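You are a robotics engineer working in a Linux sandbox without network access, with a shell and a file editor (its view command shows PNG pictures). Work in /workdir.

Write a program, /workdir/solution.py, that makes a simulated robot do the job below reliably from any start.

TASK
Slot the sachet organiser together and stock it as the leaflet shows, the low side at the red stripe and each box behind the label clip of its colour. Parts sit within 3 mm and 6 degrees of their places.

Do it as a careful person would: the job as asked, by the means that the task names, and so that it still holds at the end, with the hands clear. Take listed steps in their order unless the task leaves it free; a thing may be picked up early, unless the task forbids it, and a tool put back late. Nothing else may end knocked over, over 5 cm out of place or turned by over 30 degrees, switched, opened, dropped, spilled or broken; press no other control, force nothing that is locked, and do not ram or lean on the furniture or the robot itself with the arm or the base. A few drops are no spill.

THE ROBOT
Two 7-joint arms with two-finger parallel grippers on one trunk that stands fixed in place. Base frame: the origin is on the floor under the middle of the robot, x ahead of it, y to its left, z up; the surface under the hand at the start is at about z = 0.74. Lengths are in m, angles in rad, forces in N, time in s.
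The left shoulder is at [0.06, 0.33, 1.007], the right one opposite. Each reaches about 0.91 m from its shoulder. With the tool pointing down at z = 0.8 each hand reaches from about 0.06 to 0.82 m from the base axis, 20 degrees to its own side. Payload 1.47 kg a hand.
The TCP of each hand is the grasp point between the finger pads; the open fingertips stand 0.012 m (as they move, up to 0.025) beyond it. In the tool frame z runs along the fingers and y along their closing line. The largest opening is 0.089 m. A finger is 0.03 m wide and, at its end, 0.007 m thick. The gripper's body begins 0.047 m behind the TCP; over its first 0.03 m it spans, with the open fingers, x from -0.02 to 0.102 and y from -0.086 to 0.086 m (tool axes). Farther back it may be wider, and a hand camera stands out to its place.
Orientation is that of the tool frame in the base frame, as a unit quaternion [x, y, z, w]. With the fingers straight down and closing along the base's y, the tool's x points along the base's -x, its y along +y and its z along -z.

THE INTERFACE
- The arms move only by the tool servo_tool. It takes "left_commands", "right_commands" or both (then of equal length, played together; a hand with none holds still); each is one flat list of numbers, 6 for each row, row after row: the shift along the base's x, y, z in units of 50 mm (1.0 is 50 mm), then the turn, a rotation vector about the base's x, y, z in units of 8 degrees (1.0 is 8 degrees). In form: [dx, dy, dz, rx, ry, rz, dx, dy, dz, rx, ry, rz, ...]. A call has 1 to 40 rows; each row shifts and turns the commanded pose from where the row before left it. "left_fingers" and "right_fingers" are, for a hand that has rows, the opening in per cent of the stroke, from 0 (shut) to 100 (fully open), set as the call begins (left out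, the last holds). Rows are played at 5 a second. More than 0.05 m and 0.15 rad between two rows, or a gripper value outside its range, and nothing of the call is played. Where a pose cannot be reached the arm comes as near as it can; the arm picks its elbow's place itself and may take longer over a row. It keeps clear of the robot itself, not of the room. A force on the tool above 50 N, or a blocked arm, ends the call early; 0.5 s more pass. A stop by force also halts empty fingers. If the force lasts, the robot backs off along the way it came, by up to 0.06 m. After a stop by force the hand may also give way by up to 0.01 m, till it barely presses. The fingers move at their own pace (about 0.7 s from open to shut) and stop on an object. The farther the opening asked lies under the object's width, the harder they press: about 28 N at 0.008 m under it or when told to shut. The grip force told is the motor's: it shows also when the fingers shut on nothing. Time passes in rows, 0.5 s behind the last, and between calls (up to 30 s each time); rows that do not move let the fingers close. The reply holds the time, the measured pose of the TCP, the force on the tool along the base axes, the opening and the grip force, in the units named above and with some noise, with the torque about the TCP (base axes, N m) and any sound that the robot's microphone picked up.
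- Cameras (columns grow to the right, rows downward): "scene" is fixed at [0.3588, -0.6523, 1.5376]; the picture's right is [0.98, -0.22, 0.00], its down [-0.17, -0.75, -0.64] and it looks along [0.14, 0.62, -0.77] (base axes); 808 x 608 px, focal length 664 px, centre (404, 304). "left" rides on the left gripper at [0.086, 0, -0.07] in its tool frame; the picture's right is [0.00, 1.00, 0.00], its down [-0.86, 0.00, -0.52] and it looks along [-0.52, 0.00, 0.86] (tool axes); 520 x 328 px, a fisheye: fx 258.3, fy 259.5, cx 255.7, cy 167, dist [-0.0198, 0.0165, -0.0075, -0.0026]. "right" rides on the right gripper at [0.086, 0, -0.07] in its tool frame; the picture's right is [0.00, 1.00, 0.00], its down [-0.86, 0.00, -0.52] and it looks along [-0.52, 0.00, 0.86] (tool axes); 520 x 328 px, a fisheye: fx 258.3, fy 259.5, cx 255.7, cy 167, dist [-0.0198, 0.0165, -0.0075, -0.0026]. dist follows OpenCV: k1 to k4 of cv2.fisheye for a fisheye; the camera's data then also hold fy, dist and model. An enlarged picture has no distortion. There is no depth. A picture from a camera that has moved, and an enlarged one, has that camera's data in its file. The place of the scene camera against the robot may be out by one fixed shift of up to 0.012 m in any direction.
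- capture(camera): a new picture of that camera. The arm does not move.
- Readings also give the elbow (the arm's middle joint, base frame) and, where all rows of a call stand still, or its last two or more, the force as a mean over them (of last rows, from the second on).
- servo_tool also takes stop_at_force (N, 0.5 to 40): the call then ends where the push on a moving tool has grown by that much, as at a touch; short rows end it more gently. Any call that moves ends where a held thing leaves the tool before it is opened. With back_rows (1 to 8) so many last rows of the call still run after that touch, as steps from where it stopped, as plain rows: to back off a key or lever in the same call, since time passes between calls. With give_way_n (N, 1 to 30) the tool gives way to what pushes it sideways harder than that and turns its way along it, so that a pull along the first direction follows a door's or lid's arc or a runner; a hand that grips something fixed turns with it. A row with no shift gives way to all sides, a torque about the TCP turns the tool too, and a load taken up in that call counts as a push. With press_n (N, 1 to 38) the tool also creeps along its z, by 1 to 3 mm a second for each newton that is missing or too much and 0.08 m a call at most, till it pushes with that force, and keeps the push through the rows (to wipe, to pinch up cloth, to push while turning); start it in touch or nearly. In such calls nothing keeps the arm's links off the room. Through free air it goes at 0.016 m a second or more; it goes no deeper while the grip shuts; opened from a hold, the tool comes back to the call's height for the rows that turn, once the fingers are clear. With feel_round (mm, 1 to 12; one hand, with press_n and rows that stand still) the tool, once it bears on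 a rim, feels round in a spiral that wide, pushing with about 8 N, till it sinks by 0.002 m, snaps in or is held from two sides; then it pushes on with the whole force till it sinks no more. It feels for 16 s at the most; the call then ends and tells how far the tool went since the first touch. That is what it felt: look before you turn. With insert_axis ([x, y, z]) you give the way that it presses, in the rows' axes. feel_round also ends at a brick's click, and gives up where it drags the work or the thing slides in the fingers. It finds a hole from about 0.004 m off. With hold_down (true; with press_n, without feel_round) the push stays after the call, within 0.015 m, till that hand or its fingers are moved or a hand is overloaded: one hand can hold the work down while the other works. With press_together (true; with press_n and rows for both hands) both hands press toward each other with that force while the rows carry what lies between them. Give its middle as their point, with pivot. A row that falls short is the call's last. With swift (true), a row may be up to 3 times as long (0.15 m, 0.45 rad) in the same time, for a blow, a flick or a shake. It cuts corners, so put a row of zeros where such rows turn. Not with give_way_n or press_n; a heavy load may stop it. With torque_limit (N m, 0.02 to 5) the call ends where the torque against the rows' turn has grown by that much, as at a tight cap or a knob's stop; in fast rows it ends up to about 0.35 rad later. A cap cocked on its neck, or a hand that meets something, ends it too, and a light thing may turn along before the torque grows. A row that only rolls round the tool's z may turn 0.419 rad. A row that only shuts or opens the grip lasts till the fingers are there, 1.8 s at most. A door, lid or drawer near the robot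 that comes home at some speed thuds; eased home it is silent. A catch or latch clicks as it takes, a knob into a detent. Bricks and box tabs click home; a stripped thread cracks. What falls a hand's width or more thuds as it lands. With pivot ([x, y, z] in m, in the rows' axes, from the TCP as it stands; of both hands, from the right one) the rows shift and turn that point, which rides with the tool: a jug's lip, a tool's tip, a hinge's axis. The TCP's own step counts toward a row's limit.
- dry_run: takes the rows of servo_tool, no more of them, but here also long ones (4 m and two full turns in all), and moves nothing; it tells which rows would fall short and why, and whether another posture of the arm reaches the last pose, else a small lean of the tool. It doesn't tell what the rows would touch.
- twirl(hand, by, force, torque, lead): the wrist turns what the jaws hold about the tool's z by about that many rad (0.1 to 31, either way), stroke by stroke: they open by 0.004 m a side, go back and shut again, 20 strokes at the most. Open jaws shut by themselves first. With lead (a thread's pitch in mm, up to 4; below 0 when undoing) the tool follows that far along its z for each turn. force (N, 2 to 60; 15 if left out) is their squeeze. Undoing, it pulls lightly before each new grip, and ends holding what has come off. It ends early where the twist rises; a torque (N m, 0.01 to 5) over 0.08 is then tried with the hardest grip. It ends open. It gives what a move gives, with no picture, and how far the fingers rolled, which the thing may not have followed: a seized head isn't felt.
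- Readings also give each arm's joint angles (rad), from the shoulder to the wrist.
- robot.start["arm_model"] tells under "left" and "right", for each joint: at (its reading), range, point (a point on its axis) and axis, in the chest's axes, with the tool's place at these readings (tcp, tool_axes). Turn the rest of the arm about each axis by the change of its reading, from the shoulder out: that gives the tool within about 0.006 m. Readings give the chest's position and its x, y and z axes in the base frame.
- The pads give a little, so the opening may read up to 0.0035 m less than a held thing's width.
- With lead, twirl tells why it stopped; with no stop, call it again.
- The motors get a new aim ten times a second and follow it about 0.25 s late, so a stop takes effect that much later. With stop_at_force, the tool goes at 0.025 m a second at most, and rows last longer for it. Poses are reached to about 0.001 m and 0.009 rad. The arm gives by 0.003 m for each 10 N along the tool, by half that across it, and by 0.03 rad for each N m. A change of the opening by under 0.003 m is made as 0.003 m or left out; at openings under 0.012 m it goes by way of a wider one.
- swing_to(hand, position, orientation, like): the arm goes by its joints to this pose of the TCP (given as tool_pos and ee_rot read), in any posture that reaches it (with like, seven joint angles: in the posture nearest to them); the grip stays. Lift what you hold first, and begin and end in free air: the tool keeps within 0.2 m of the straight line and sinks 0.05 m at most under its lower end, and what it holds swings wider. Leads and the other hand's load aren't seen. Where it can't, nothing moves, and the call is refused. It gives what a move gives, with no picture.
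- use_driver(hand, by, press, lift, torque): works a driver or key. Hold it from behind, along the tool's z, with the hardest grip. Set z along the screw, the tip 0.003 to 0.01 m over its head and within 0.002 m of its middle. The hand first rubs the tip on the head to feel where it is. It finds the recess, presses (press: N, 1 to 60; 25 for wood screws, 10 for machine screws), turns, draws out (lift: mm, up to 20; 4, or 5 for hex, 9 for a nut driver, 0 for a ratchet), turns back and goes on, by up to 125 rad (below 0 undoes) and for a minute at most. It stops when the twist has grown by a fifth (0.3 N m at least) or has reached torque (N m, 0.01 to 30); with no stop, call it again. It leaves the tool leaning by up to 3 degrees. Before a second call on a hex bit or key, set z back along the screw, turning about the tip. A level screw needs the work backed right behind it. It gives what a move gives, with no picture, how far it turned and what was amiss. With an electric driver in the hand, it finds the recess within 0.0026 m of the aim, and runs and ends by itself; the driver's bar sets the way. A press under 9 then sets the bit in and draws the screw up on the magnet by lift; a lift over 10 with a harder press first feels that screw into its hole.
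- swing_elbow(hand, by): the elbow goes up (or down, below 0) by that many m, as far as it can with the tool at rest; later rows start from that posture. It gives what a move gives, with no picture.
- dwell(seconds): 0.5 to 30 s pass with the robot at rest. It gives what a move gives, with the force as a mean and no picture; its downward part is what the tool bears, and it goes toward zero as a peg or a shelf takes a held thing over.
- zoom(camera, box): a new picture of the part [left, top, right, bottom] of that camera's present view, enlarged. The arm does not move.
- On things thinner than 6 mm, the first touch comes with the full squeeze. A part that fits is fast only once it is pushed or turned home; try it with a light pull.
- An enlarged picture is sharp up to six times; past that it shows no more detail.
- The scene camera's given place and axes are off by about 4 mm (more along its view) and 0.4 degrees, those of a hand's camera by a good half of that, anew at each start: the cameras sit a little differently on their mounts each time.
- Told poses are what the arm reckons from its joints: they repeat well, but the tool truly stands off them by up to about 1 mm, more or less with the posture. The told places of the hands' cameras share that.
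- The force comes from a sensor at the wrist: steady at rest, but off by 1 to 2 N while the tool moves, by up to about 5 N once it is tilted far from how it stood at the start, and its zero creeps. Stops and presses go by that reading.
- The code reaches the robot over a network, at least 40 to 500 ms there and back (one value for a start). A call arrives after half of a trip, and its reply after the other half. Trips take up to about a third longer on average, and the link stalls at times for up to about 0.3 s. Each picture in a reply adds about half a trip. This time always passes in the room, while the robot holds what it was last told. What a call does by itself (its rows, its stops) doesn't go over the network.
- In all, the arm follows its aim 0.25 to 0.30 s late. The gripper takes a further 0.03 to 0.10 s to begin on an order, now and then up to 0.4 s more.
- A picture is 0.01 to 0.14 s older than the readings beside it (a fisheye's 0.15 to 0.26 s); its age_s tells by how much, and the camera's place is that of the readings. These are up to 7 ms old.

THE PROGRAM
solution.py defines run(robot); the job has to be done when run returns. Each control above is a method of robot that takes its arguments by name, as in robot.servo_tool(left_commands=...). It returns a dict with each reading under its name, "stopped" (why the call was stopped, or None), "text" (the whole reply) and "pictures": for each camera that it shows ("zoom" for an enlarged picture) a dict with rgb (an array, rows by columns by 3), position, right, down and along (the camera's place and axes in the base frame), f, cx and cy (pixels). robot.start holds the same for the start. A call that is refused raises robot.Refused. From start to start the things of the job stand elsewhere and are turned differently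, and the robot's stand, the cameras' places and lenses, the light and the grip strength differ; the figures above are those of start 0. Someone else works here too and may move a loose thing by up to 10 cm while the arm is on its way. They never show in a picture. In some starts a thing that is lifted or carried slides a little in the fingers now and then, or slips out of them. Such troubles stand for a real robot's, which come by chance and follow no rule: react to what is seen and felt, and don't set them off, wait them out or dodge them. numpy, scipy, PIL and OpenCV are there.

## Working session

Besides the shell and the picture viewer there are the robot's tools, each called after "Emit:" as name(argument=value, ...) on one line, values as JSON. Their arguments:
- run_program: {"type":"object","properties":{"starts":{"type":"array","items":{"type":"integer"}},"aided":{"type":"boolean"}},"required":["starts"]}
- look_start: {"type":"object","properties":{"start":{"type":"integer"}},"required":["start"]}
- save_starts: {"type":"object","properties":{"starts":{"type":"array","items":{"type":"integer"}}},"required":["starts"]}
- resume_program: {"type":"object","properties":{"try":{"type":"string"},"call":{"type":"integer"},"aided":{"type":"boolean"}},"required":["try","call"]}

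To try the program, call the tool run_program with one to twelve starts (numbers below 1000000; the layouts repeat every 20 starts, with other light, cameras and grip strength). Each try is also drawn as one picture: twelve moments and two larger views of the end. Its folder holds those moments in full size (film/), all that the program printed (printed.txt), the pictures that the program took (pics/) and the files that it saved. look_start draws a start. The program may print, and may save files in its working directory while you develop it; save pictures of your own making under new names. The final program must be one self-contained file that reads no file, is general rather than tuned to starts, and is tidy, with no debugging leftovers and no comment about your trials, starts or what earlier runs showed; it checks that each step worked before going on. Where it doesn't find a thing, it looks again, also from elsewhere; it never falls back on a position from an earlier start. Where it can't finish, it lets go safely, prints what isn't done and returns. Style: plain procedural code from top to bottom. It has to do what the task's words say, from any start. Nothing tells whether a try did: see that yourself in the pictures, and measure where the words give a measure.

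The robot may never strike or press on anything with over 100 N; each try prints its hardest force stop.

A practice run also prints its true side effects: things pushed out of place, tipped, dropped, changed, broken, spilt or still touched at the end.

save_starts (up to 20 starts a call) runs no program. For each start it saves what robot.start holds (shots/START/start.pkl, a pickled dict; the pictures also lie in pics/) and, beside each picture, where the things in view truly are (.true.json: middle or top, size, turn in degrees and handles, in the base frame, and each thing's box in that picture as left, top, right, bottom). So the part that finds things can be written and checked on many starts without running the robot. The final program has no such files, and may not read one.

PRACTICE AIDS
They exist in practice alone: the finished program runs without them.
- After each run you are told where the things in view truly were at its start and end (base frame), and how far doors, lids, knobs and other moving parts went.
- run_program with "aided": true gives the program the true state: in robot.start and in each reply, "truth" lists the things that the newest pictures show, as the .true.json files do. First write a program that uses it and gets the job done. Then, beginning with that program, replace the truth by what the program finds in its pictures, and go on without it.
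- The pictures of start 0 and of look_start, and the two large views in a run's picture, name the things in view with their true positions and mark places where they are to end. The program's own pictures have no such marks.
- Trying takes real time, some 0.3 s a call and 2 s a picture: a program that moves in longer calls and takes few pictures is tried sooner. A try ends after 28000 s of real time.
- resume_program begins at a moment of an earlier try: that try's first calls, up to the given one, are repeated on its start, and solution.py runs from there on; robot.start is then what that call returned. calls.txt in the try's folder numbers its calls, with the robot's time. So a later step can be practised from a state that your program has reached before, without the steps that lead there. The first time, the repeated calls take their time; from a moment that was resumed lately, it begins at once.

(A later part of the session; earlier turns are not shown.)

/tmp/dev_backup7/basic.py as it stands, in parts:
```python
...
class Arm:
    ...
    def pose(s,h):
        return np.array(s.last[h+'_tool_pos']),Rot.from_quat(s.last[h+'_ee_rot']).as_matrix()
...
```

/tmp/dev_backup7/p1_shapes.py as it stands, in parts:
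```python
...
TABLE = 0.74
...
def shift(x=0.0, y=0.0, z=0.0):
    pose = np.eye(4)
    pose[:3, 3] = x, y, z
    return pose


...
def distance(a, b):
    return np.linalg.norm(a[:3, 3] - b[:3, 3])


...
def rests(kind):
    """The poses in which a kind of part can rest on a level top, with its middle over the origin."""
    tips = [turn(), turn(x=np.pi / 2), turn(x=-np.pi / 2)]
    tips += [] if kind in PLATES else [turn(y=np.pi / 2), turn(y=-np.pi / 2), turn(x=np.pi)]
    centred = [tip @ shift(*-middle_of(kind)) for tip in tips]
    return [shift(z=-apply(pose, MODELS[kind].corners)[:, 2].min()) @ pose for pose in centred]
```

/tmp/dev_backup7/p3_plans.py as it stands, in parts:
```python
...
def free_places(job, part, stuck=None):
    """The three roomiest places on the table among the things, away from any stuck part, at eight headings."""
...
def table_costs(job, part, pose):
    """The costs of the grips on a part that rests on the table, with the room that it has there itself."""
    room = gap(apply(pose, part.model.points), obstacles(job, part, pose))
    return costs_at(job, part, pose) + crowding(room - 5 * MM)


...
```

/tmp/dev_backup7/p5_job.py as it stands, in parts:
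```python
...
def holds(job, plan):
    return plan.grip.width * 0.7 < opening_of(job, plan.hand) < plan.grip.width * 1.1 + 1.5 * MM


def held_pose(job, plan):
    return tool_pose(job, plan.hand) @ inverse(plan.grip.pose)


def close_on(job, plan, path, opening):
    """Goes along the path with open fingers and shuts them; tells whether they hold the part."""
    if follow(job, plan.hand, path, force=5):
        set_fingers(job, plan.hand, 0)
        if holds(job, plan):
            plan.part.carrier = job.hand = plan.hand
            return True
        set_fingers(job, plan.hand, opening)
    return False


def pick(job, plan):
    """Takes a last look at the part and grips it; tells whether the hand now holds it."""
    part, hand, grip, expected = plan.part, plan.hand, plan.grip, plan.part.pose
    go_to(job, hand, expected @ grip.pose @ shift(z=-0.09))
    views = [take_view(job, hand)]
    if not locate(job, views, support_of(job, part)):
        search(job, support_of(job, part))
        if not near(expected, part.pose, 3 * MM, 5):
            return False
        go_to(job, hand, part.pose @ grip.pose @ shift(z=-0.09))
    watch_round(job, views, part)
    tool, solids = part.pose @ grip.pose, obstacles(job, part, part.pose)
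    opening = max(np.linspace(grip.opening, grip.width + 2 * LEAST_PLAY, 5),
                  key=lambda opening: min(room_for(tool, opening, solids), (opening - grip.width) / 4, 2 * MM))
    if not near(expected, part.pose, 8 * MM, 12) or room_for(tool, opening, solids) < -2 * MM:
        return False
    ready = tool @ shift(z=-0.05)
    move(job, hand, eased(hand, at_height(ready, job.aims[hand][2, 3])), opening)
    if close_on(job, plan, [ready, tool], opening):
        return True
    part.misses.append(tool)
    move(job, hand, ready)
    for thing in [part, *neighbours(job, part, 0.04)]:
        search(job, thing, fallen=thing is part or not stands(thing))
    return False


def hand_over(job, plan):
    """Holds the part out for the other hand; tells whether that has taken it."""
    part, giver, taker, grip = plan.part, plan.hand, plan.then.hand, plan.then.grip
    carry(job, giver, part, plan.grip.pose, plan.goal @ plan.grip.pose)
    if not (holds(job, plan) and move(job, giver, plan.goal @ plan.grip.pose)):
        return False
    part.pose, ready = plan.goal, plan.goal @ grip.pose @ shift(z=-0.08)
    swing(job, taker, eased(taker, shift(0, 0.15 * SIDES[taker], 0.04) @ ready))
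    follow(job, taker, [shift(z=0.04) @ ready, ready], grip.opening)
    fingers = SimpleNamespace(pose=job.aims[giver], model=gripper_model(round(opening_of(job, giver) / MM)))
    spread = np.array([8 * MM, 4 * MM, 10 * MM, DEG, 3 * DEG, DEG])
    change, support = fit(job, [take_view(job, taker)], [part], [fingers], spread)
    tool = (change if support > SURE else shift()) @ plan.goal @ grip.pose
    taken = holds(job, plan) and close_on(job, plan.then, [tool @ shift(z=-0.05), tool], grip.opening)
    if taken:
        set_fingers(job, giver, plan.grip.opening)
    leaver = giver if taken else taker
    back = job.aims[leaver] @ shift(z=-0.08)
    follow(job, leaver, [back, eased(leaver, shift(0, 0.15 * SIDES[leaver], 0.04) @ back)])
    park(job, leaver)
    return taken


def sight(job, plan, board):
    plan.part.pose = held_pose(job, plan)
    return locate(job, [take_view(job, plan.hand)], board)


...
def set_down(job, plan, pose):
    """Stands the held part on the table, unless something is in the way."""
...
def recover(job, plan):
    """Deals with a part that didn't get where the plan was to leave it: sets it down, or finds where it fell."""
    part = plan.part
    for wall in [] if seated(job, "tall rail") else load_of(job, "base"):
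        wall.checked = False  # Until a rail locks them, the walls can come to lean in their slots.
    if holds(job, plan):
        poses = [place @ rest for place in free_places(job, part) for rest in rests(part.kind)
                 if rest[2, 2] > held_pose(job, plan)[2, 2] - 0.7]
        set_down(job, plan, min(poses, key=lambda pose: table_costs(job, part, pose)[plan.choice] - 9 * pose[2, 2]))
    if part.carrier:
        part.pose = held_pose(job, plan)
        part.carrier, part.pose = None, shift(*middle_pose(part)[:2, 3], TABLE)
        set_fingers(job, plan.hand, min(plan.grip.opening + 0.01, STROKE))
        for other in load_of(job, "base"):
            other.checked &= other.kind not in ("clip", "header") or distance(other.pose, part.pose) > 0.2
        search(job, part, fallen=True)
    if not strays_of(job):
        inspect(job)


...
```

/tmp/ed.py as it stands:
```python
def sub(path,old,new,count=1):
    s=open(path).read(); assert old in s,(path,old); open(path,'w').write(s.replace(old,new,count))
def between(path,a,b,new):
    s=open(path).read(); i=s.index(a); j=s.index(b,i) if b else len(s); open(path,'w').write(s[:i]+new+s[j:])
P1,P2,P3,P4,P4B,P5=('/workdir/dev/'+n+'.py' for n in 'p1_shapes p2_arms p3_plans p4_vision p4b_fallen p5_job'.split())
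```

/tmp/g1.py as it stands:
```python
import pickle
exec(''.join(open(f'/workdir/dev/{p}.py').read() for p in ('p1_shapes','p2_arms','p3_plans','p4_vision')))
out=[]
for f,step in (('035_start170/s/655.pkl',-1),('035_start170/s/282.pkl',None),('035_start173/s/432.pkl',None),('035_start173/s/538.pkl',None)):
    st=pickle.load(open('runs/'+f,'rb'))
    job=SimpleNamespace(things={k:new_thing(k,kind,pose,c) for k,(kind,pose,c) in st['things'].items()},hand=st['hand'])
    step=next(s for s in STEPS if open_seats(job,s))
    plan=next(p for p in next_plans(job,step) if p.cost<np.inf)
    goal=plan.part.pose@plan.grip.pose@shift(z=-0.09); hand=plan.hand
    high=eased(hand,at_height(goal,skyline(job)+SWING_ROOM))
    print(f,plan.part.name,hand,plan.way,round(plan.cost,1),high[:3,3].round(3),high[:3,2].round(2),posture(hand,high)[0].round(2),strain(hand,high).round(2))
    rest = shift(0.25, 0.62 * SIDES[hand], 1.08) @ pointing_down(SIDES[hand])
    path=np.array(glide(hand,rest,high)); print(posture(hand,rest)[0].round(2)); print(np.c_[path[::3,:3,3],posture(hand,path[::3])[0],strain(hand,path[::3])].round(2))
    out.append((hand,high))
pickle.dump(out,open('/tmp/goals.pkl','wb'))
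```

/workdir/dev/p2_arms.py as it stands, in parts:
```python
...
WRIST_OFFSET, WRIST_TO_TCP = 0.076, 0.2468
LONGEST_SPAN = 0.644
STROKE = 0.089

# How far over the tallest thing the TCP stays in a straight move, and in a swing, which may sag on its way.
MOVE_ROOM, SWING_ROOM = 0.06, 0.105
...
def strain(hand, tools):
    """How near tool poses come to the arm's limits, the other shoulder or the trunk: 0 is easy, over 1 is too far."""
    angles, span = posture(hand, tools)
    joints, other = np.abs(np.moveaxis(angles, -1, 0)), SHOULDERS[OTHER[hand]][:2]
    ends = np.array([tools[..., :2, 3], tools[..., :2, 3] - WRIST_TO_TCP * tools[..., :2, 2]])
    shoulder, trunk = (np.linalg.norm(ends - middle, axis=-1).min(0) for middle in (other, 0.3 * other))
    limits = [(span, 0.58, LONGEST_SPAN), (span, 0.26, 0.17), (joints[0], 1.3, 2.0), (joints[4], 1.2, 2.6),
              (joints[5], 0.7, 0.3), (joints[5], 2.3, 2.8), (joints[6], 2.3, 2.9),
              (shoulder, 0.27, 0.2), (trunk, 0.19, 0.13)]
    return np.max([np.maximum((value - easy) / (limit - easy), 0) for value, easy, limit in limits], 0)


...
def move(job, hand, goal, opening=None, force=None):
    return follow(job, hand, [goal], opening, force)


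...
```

```bash
cd /workdir; export OMP_NUM_THREADS=1; python3 - <<'EOF'
exec(open('/tmp/ed.py').read())
sub(P2,'''    ends = np.array([tools[..., :2, 3], tools[..., :2, 3] - WRIST_TO_TCP * tools[..., :2, 2]])
''','''    ends = np.array([tools[..., :2, 3] - back * tools[..., :2, 2] for back in (0, WRIST_TO_TCP + RUN_UP)])
''')
sub(P2,'''STROKE = 0.089
''','''STROKE = 0.089
RUN_UP = 0.05  # The last of the way to a grip, which runs along the fingers.
''')
sub(P5,'ready = tool @ shift(z=-0.05)','ready = tool @ shift(z=-RUN_UP)')
sub(P5,'[tool @ shift(z=-0.05), tool]','[tool @ shift(z=-RUN_UP), tool]')
between(P5,'''    if holds(job, plan):
        poses = [place @ rest''','''        part.pose = held_pose(job, plan)
        part.carrier, part.pose = None''','''    poses = [place @ rest for place in free_places(job, part) for rest in rests(part.kind)
             if rest[2, 2] > held_pose(job, plan)[2, 2] - 0.7]
    while poses and part.carrier and holds(job, plan):
        best = min(poses, key=lambda pose: table_costs(job, part, pose)[plan.choice] - 9 * pose[2, 2])
        poses = [pose for pose in poses if distance(pose, best) > 0.1]
        set_down(job, plan, best)
    if part.carrier:
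        if holds(job, plan):
            move(job, plan.hand, shift(z=TABLE - job.aims[plan.hand][2, 3]) @ job.aims[plan.hand], force=5)
''')
EOF
grep -n -A26 "^def recover" dev/p5_job.py; python3 dev/t_plan.py; python3 /tmp/g1.py | grep pkl
```

```text
329:def recover(job, plan):
330-    """Deals with a part that didn't get where the plan was to leave it: sets it down, or finds where it fell."""
331-    part = plan.part
332-    for wall in [] if seated(job, "tall rail") else load_of(job, "base"):
333-        wall.checked = False  # Until a rail locks them, the walls can come to lean in their slots.
334-    poses = [place @ rest for place in free_places(job, part) for rest in rests(part.kind)
335-             if rest[2, 2] > held_pose(job, plan)[2, 2] - 0.7]
336-    while poses and part.carrier and holds(job, plan):
337-        best = min(poses, key=lambda pose: table_costs(job, part, pose)[plan.choice] - 9 * pose[2, 2])
338-        poses = [pose for pose in poses if distance(pose, best) > 0.1]
339-        set_down(job, plan, best)
340-    if part.carrier:
341-        if holds(job, plan):
342-            move(job, plan.hand, shift(z=TABLE - job.aims[plan.hand][2, 3]) @ job.aims[plan.hand], force=5)
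343-        part.pose = held_pose(job, plan)
344-        part.carrier, part.pose = None, shift(*middle_pose(part)[:2, 3], TABLE)
345-        set_fingers(job, plan.hand, min(plan.grip.opening + 0.01, STROKE))
346-        for other in load_of(job, "base"):
347-            other.checked &= other.kind not in ("clip", "header") or distance(other.pose, part.pose) > 0.2
348-        search(job, part, fallen=True)
349-    if not strays_of(job):
350-        inspect(job)
351-
352-
353-def bring(job, plan):
354-    """Tries to carry a part to where the plan wants it, and ends with empty hands."""
355-    board = None if plan.way == "by table" else plan.board
0 truth (0.660 0.043 154) 6.5s green box:10 red box:7
1 found (0.502 -0.022 -176) 6.4s red clip:7
2 found (0.495 -0.099 -97) 6.1s 
3 found (0.524 0.020 -111) 5.2s 
4 found (0.624 -0.032 94) 4.8s 
5 found (0.528 0.061 96) 5.3s 
6 found (0.635 0.030 172) 6.8s red clip:10/by table blue clip:10/by table
7 found (0.488 -0.086 1) 6.0s 
8 found (0.576 -0.074 -121) 5.5s tall rail:10 header:8
9 truth (0.517 -0.027 -84) 5.5s 
10 found (0.654 0.053 -105) 6.0s brown box:8/by table
11 truth (0.623 0.007 4) 4.9s pink box:9
12 found (0.680 0.029 75) 5.6s slot 4:8/by table low rail:12/by hand pink clip:16/by table red box:8 green box:7
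13 found (0.384 0.087 -94) 6.1s pink clip:14/by table
14 truth (0.582 0.051 -177) 5.4s 
15 truth (0.555 -0.109 6) 5.1s 
16 found (0.564 -0.018 57) 5.5s pink clip:7
17 truth (0.559 -0.064 -79) 5.8s 
18 truth (0.473 -0.018 -180) 6.3s yellow clip:8
19 found (0.571 -0.122 -174) 5.5s 
035_start170/s/655.pkl pink box right by table 20.3 [0.393 0.264 0.995] [ 0.5   0.01 -0.87] [ 1.2   0.58  0.    1.28 -0.54  1.13 -1.76] 1.04
035_start170/s/282.pkl green clip right by table 20.9 [0.367 0.073 0.957] [ 0.35 -0.35 -0.87] [ 1.13  0.25  0.    1.79 -0.51  1.32 -1.04] 0.25
035_start173/s/432.pkl red clip right by table 58.2 [ 0.182 -0.175  0.957] [ 0.26 -0.43 -0.86] [ 1.35 -0.69 -0.    2.67 -0.35  1.56 -0.66] 0.35
035_start173/s/538.pkl pink clip right by table 13.8 [0.26  0.307 0.957] [ 0.  0. -1.] [ 1.27  0.77  0.    0.97 -0.    1.41  2.15] 0.98
```

```bash
cd /workdir; cat dev/p1_shapes.py
```

```text
"""Slots the sachet organiser together and stocks it, in the order of its leaflet.

Every thing is a small 3D model whose edges are fitted to pictures from the hand cameras.
Poses are 4 x 4 matrices in the robot's base frame. A model's origin is the middle of its
underside, its x runs along it and the fingers normally close along its y.
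"""
from functools import cache
from itertools import product
from types import SimpleNamespace

import cv2
import numpy as np
from scipy.spatial import ConvexHull, cKDTree
from scipy.spatial.transform import Rotation

MM = 0.001
DEG = np.pi / 180
HANDS = ("left", "right")
TABLE = 0.74


# ---------------------------------------------------------------- poses

def shift(x=0.0, y=0.0, z=0.0):
    pose = np.eye(4)
    pose[:3, 3] = x, y, z
    return pose


def turn(x=0.0, y=0.0, z=0.0):
    pose = np.eye(4)
    pose[:3, :3] = Rotation.from_rotvec([x, y, z]).as_matrix()
    return pose


def nudges(steps):
    """The poses for rows of a shift (first three numbers) and a turn (last three)."""
    poses = np.tile(np.eye(4), (len(steps), 1, 1))
    poses[:, :3, 3], poses[:, :3, :3] = steps[:, :3], Rotation.from_rotvec(steps[:, 3:]).as_matrix()
    return poses


def nudge(step):
    return nudges(np.array([step]))[0]


def difference(a, b):
    """The nudge that takes pose a to pose b, in a's own axes."""
    between = inverse(a) @ b
    return np.r_[between[:3, 3], Rotation.from_matrix(between[:3, :3]).as_rotvec()]


def distance(a, b):
    return np.linalg.norm(a[:3, 3] - b[:3, 3])


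def near(a, b, reach, degrees):
    step = difference(a, b)
    return np.linalg.norm(step[:3]) < reach and np.linalg.norm(step[3:]) < degrees * DEG


def inverse(pose):
    return np.linalg.inv(pose)


def apply(pose, points):
    return points @ pose[:3, :3].T + pose[:3, 3]


def unit(vectors):
    return vectors / np.maximum(np.linalg.norm(vectors, axis=-1, keepdims=True), 1e-12)


def heading(pose):
    return np.arctan2(pose[1, 0], pose[0, 0])


def wrap(angle):
    return (angle + np.pi) % (2 * np.pi) - np.pi


def pointing_down(yaw, lean=0.0):
    """Fingers down with the camera on the side of yaw; a positive lean raises the camera."""
    return turn(z=yaw) @ turn(x=np.pi) @ turn(y=lean)


# ---------------------------------------------------------------- models (drawn in mm)

SLOTS_X = (-106.5, -35.5, 35.5, 106.5)
CELLS_X = (-71.0, 0.0, 71.0)
RAILS_Y = (-57.0, 0.0, 57.0)
RAIL_HEIGHTS = (50.0, 68.0, 86.0)
BASE_TOP = 14.0
TAB = 8.0
RECESS = 5.0
CLIP_SLOT, HEADER_SLOT = 13.0, 22.0
BOXES = {"short box": (55, 74.4, 8), "tall box": (81, 112, 5)}


def block(x, y, z):
    return np.array([(i, j, k) for i in x for j in y for k in z], float)


def planes_of(corners):
    """The faces of a convex solid as rows (normal, offset), padded to eight; inside is negative."""
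    faces = np.unique(np.round(ConvexHull(corners).equations, 6) + 0.0, axis=0)
    return np.resize(faces, (8, 4))


def model(edges, pieces, hulls):
    """Edges as closely spaced points, fine convex pieces for hiding them, rough hulls for the rest."""
    points, directions = [], []
    for a, b in np.array(edges, float):
        length = np.linalg.norm(b - a)
        count = max(2, int(length / 3))
        if length > 2.5:
            points += [a + (b - a) * t for t in np.linspace(1.2 / length, 1 - 1.2 / length, count)]
            directions += [(b - a) / length] * count
    corners = np.concatenate(hulls) * MM
    return SimpleNamespace(
        points=np.array(points) * MM, directions=np.array(directions),
        pieces=np.array([planes_of(piece * MM) for piece in pieces]),
        hulls=np.array([planes_of(hull * MM) for hull in hulls]),
        corners=corners, radius=np.linalg.norm(corners - corners.mean(0), axis=1).max() + 2 * MM)


def outline(x, y, z, corner=0.0):
    """The straight sides of a level rectangle with rounded corners."""
    return ([[(x[0] + corner, j, z), (x[1] - corner, j, z)] for j in y]
            + [[(i, y[0] + corner, z), (i, y[1] - corner, z)] for i in x])


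def block_edges(corners):
    return [[corners[i], corners[i + step]] for step in (1, 2, 4) for i in range(8) if not i & step]


def prism_edges(ring, half):
    """The edges of a ring of (x, z) points drawn out along y."""
    edges = [[(x, -half, z), (x, half, z)] for x, z in ring]
    for (x0, z0), (x1, z1) in zip(ring, ring[1:] + ring[:1]):
        edges += [[(x0, y, z0), (x1, y, z1)] for y in (-half, half)]
    return np.array(edges)


def plate_model(under, over, hull):
    """A 5 mm plate between two profiles of (x, z) points, both drawn from left to right."""
    ring = under + over[::-1]
    cuts = sorted({x for x, _ in ring})
    pieces = []
    for left, right in zip(cuts, cuts[1:]):
        pieces.append(np.array([
            (x, y, np.interp(x, *np.transpose(profile)))
            for x in (left + 0.01, right - 0.01) for y in (-2.5, 2.5) for profile in (under, over)]))
    return model(prism_edges(ring, 2.5), pieces, [np.array([(x, y, z) for x, z in hull for y in (-2.5, 2.5)], float)])


def notch(x, width, floor, rim):
    """Profile points of a notch with a 2 mm lead-in; rim gives the edge's height at an x."""
    a, b = x - width / 2, x + width / 2
    lead = 2 * np.sign(floor - rim(x))
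    return [(a - 2, rim(a - 2)), (a, rim(a) + lead), (a, floor),
            (b, floor), (b, rim(b) + lead), (b + 2, rim(b + 2))]


def wall_top(x):
    return TAB + 68 + x * 18 / 57


def wall_model():
    under = [(-70, TAB), (-40, TAB), (-40, 1.5), (-38.5, 0), (38.5, 0), (40, 1.5), (40, TAB), (70, TAB)]
    over = [(-70, wall_top(-70) - 2), (-68, wall_top(-68))]
    for x, height in zip(RAILS_Y, RAIL_HEIGHTS):
        over += notch(x, 6, TAB + height / 2 - 0.5, wall_top)
    over += [(68, wall_top(68)), (70, wall_top(70) - 2)]
    return plate_model(under, over, [(-70, 0), (70, 0), (70, wall_top(68)), (-70, wall_top(-70))])


def rail_model(height, recesses, width):
    under, over = [(-120, 2), (-118, 0)], [(-120, height - 2), (-118, height)]
    for x in SLOTS_X:
        under += notch(x, 6, height / 2 + 0.5, lambda _: 0)
    for x in recesses:
        over += notch(x, width, height - RECESS, lambda _: height)
    under += [(118, 0), (120, 2)]
    over += [(118, height), (120, height - 2)]
    return plate_model(under, over, [(-120, 0), (120, 0), (120, height), (-120, height)])


def blocks_model(*blocks):
    return model([edge for corners in blocks for edge in block_edges(corners)], blocks, blocks)


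def slotted_clip_model():
    ring = [(-6, 0), (-3, 0), (-3, CLIP_SLOT), (3, CLIP_SLOT), (3, 0), (6, 0), (6, 22), (-6, 22)]
    pieces = [block((-17, 17), y, z) for y, z in (((-6, -3), (0, 22)), ((3, 6), (0, 22)), ((-6, 6), (CLIP_SLOT, 22)))]
    return model(prism_edges(ring, 17)[..., [1, 0, 2]], pieces, [block((-17, 17), (-6, 6), (0, 22))])


def box_model(body, height, rows):
    """A carton with rows of sachets standing out of it, each with a white seam on top."""
    solids = [block((-28, 28), (-20, 20), (0, body)), block((-25.5, 25.5), (-17, 17), (body, height))]
    tops = [[(-25.5, y, height), (25.5, y, height)] for y in np.linspace(-16.5, 16.5, rows)]
    return model(block_edges(solids[0]) + outline((-25.5, 25.5), (-17, 17), height)[2:] + tops, solids, solids)


def board_model(length, width, height, slots, marks=()):
    """A board whose slots, given as (x, y, half length, half width), have a 1.5 mm lead-in."""
    x, y = (-length / 2, length / 2), (-width / 2, width / 2)
    edges = outline(x, y, height, 6) + list(marks)
    for (i, j, a, b), lead in product(slots, (0, 1.5)):
        edges += outline((i - a - lead, i + a + lead), (j - b - lead, j + b + lead), height - 1.5 + lead)
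    return model(edges, [block(x, y, (0, height - 1.5))], [block(x, y, (0, height))])


def fingertip(opening):
    """How far the fingertips stand beyond the TCP; they move out as the fingers close."""
    return np.sqrt((55 * MM) ** 2 - (opening / 2 - 9 * MM) ** 2) - 30 * MM


@cache
def gripper_model(opening):
    """The gripper in its tool frame, for an opening in whole mm."""
    pad, tip = opening / 2, fingertip(opening * MM) / MM
    linkage = [(0, -90), (0, tip - 44), (53 + 0.39 * opening, tip - 64 - 0.18 * opening), (pad + 20, tip - 44)]
    finger = [block((-16, 16), (pad, pad + 7), (tip - 42, tip)),
              block((-9, 9), (pad, pad + 13.5), (tip - 46, tip - 8)),
              np.array([(x, y, z) for x in (-17, 17) for y, z in linkage])]
    rest = [block((-30, 30), (-52, 52), (-150, -49)), block((30, 104), (-17, 17), (-125, -62)),
            block((-58, -30), (-22, 22), (-125, -82)), block((-50, 50), (-50, 50), (-260, -150))]
    return blocks_model(*finger, *[corners * (1, -1, 1) for corners in finger], *rest)


def pads_model(opening):
    """The two edges of each open finger pad that stand out against the table, in the tool frame."""
    pad, tip = opening / 2 / MM, fingertip(opening) / MM
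    edges = [[(-12, y, tip - 1.4), (10, y, tip - 1.4)] for y in (-pad, pad)]
    edges += [[(-14.65, y, tip - 5), (-14.65, y, tip - 32)] for y in (-pad, pad)]
    palm = [block((-19, 19), (-pad, pad), (-75, -60))]
    return model(edges, palm, palm)


MODELS = {
    "base": board_model(250, 160, BASE_TOP, [(x, 0, 2.9, 40.4) for x in SLOTS_X],
                        outline((-100, 100), (-78, -72), BASE_TOP)[1:]),
    "wall rack": board_model(110, 160, 16, [(0, y, 40.6, 3.1) for y in (-60, -20, 20, 60)]),
    "rail rack": board_model(256, 156, 16, [(0, y, 120.6, 3.1) for y in (-60, -20, 20)]),
    "wall": wall_model(),
    "low rail": rail_model(RAIL_HEIGHTS[0], CELLS_X, 35.4),
    "medium rail": rail_model(RAIL_HEIGHTS[1], CELLS_X, 35.4),
    "tall rail": rail_model(RAIL_HEIGHTS[2], (0,), 61.4),
    "header": blocks_model(block((-30, 30), (-6, 6), (0, 30)), block((-70, 70), (-2.5, 2.5), (30, 77))),
    "clip": blocks_model(block((-17, 17), (-6, 6), (0, 22))),
    **{kind: box_model(*sizes) for kind, sizes in BOXES.items()},
}

PLATES = ("wall", "low rail", "medium rail", "tall rail", "header")

# What the two racks hold, and where.
RACKS = {
    "wall rack": [(f"wall {i + 1}", "wall", shift(0, y * MM, 8 * MM)) for i, y in enumerate((60, 20, -20, -60))],
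    "rail rack": [("low rail", "low rail", shift(0, -60 * MM, 4 * MM)),
                  ("medium rail", "medium rail", shift(0, -20 * MM, 4 * MM)),
                  ("tall rail", "tall rail", shift(0, 20 * MM, 4 * MM)),
                  ("header", "header", shift(0, 60 * MM, 16 * MM))],
}

# The leaflet's plan, left to right as seen from the red stripe.
FRONT_ROW = ("green", "red", "pink")
BACK_ROW = ("brown", "blue", "yellow")


def leaflet():
    """The leaflet's steps, each with the seats on the base that it fills."""
    def seat(x, y, z):
        return shift(x * MM, y * MM, (BASE_TOP + z) * MM)

    rows = list(zip((FRONT_ROW, BACK_ROW), RAILS_Y, RAIL_HEIGHTS))
    return [
        {f"slot {i + 1}": seat(x, 0, -TAB) @ turn(z=np.pi / 2) for i, x in enumerate(SLOTS_X)},
        *[{f"{size} rail": seat(0, y, 0)} for size, y in zip(("tall", "medium", "low"), RAILS_Y[::-1])],
        {f"{colour} clip": seat(x, y, height - RECESS - CLIP_SLOT)
         for colours, y, height in rows for colour, x in zip(colours, CELLS_X)},
        {"header": seat(0, RAILS_Y[2], RAIL_HEIGHTS[2] - RECESS - HEADER_SLOT)},
        *[{f"{colour} box": seat(x, y + RAILS_Y[2] / 2, 0) for colour, x in zip(colours, CELLS_X)}
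          for colours, y, _ in rows[::-1]],
    ]


STEPS = leaflet()
SEATS = {name: seat for step in STEPS for name, seat in step.items()}


def new_thing(name, kind, pose, carrier=None):
    return SimpleNamespace(name=name, kind=kind, model=MODELS[kind], pose=pose, carrier=carrier,
                           tries=0, misses=[], checked=False)


def placed(thing, pose):
    return SimpleNamespace(**{**vars(thing), "pose": pose})


def load_of(job, name):
    return [thing for thing in job.things.values() if thing.carrier == name]


def seated(job, name):
    """The part that is in the seat of this name, if any."""
    goal = job.things["base"].pose @ SEATS[name]
    return next((part for part in load_of(job, "base") if distance(part.pose, goal) < 0.1 * MM), None)


def open_seats(job, names):
    return [name for name in names if not seated(job, name)]


def strays_of(job):
    """The parts that are on the base, but not in a seat."""
    names = [part.name for name in SEATS if (part := seated(job, name))]
    return [part for part in load_of(job, "base") if part.name not in names]


def spare_parts(job):
    """The parts that are on the table or in a rack."""
    return [part for part in job.things.values() if part.kind not in BOARDS and part.carrier in (None, *RACKS)]


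def goals_for(job, name):
    """The poses in which a part fills a seat: a wall has just one, the others may be either way round."""
    goal = job.things["base"].pose @ SEATS[name]
    return [goal, goal @ turn(z=np.pi)] if name in job.things else [goal]


def all_but(job, things):
    return [other for other in job.things.values() if all(other.name != thing.name for thing in things)]


def corners_of(thing):
    return apply(thing.pose, thing.model.corners)


def middle_of(kind):
    corners = MODELS[kind].corners
    return (corners.min(0) + corners.max(0)) / 2


def middle_pose(thing):
    return thing.pose @ shift(*middle_of(thing.kind))


def over_base(job, part):
    x, y = (inverse(job.things["base"].pose) @ middle_pose(part))[:2, 3]
    return abs(x) < 125 * MM and abs(y) < 80 * MM


def rests(kind):
    """The poses in which a kind of part can rest on a level top, with its middle over the origin."""
    tips = [turn(), turn(x=np.pi / 2), turn(x=-np.pi / 2)]
    tips += [] if kind in PLATES else [turn(y=np.pi / 2), turn(y=-np.pi / 2), turn(x=np.pi)]
    centred = [tip @ shift(*-middle_of(kind)) for tip in tips]
    return [shift(z=-apply(pose, MODELS[kind].corners)[:, 2].min()) @ pose for pose in centred]
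```

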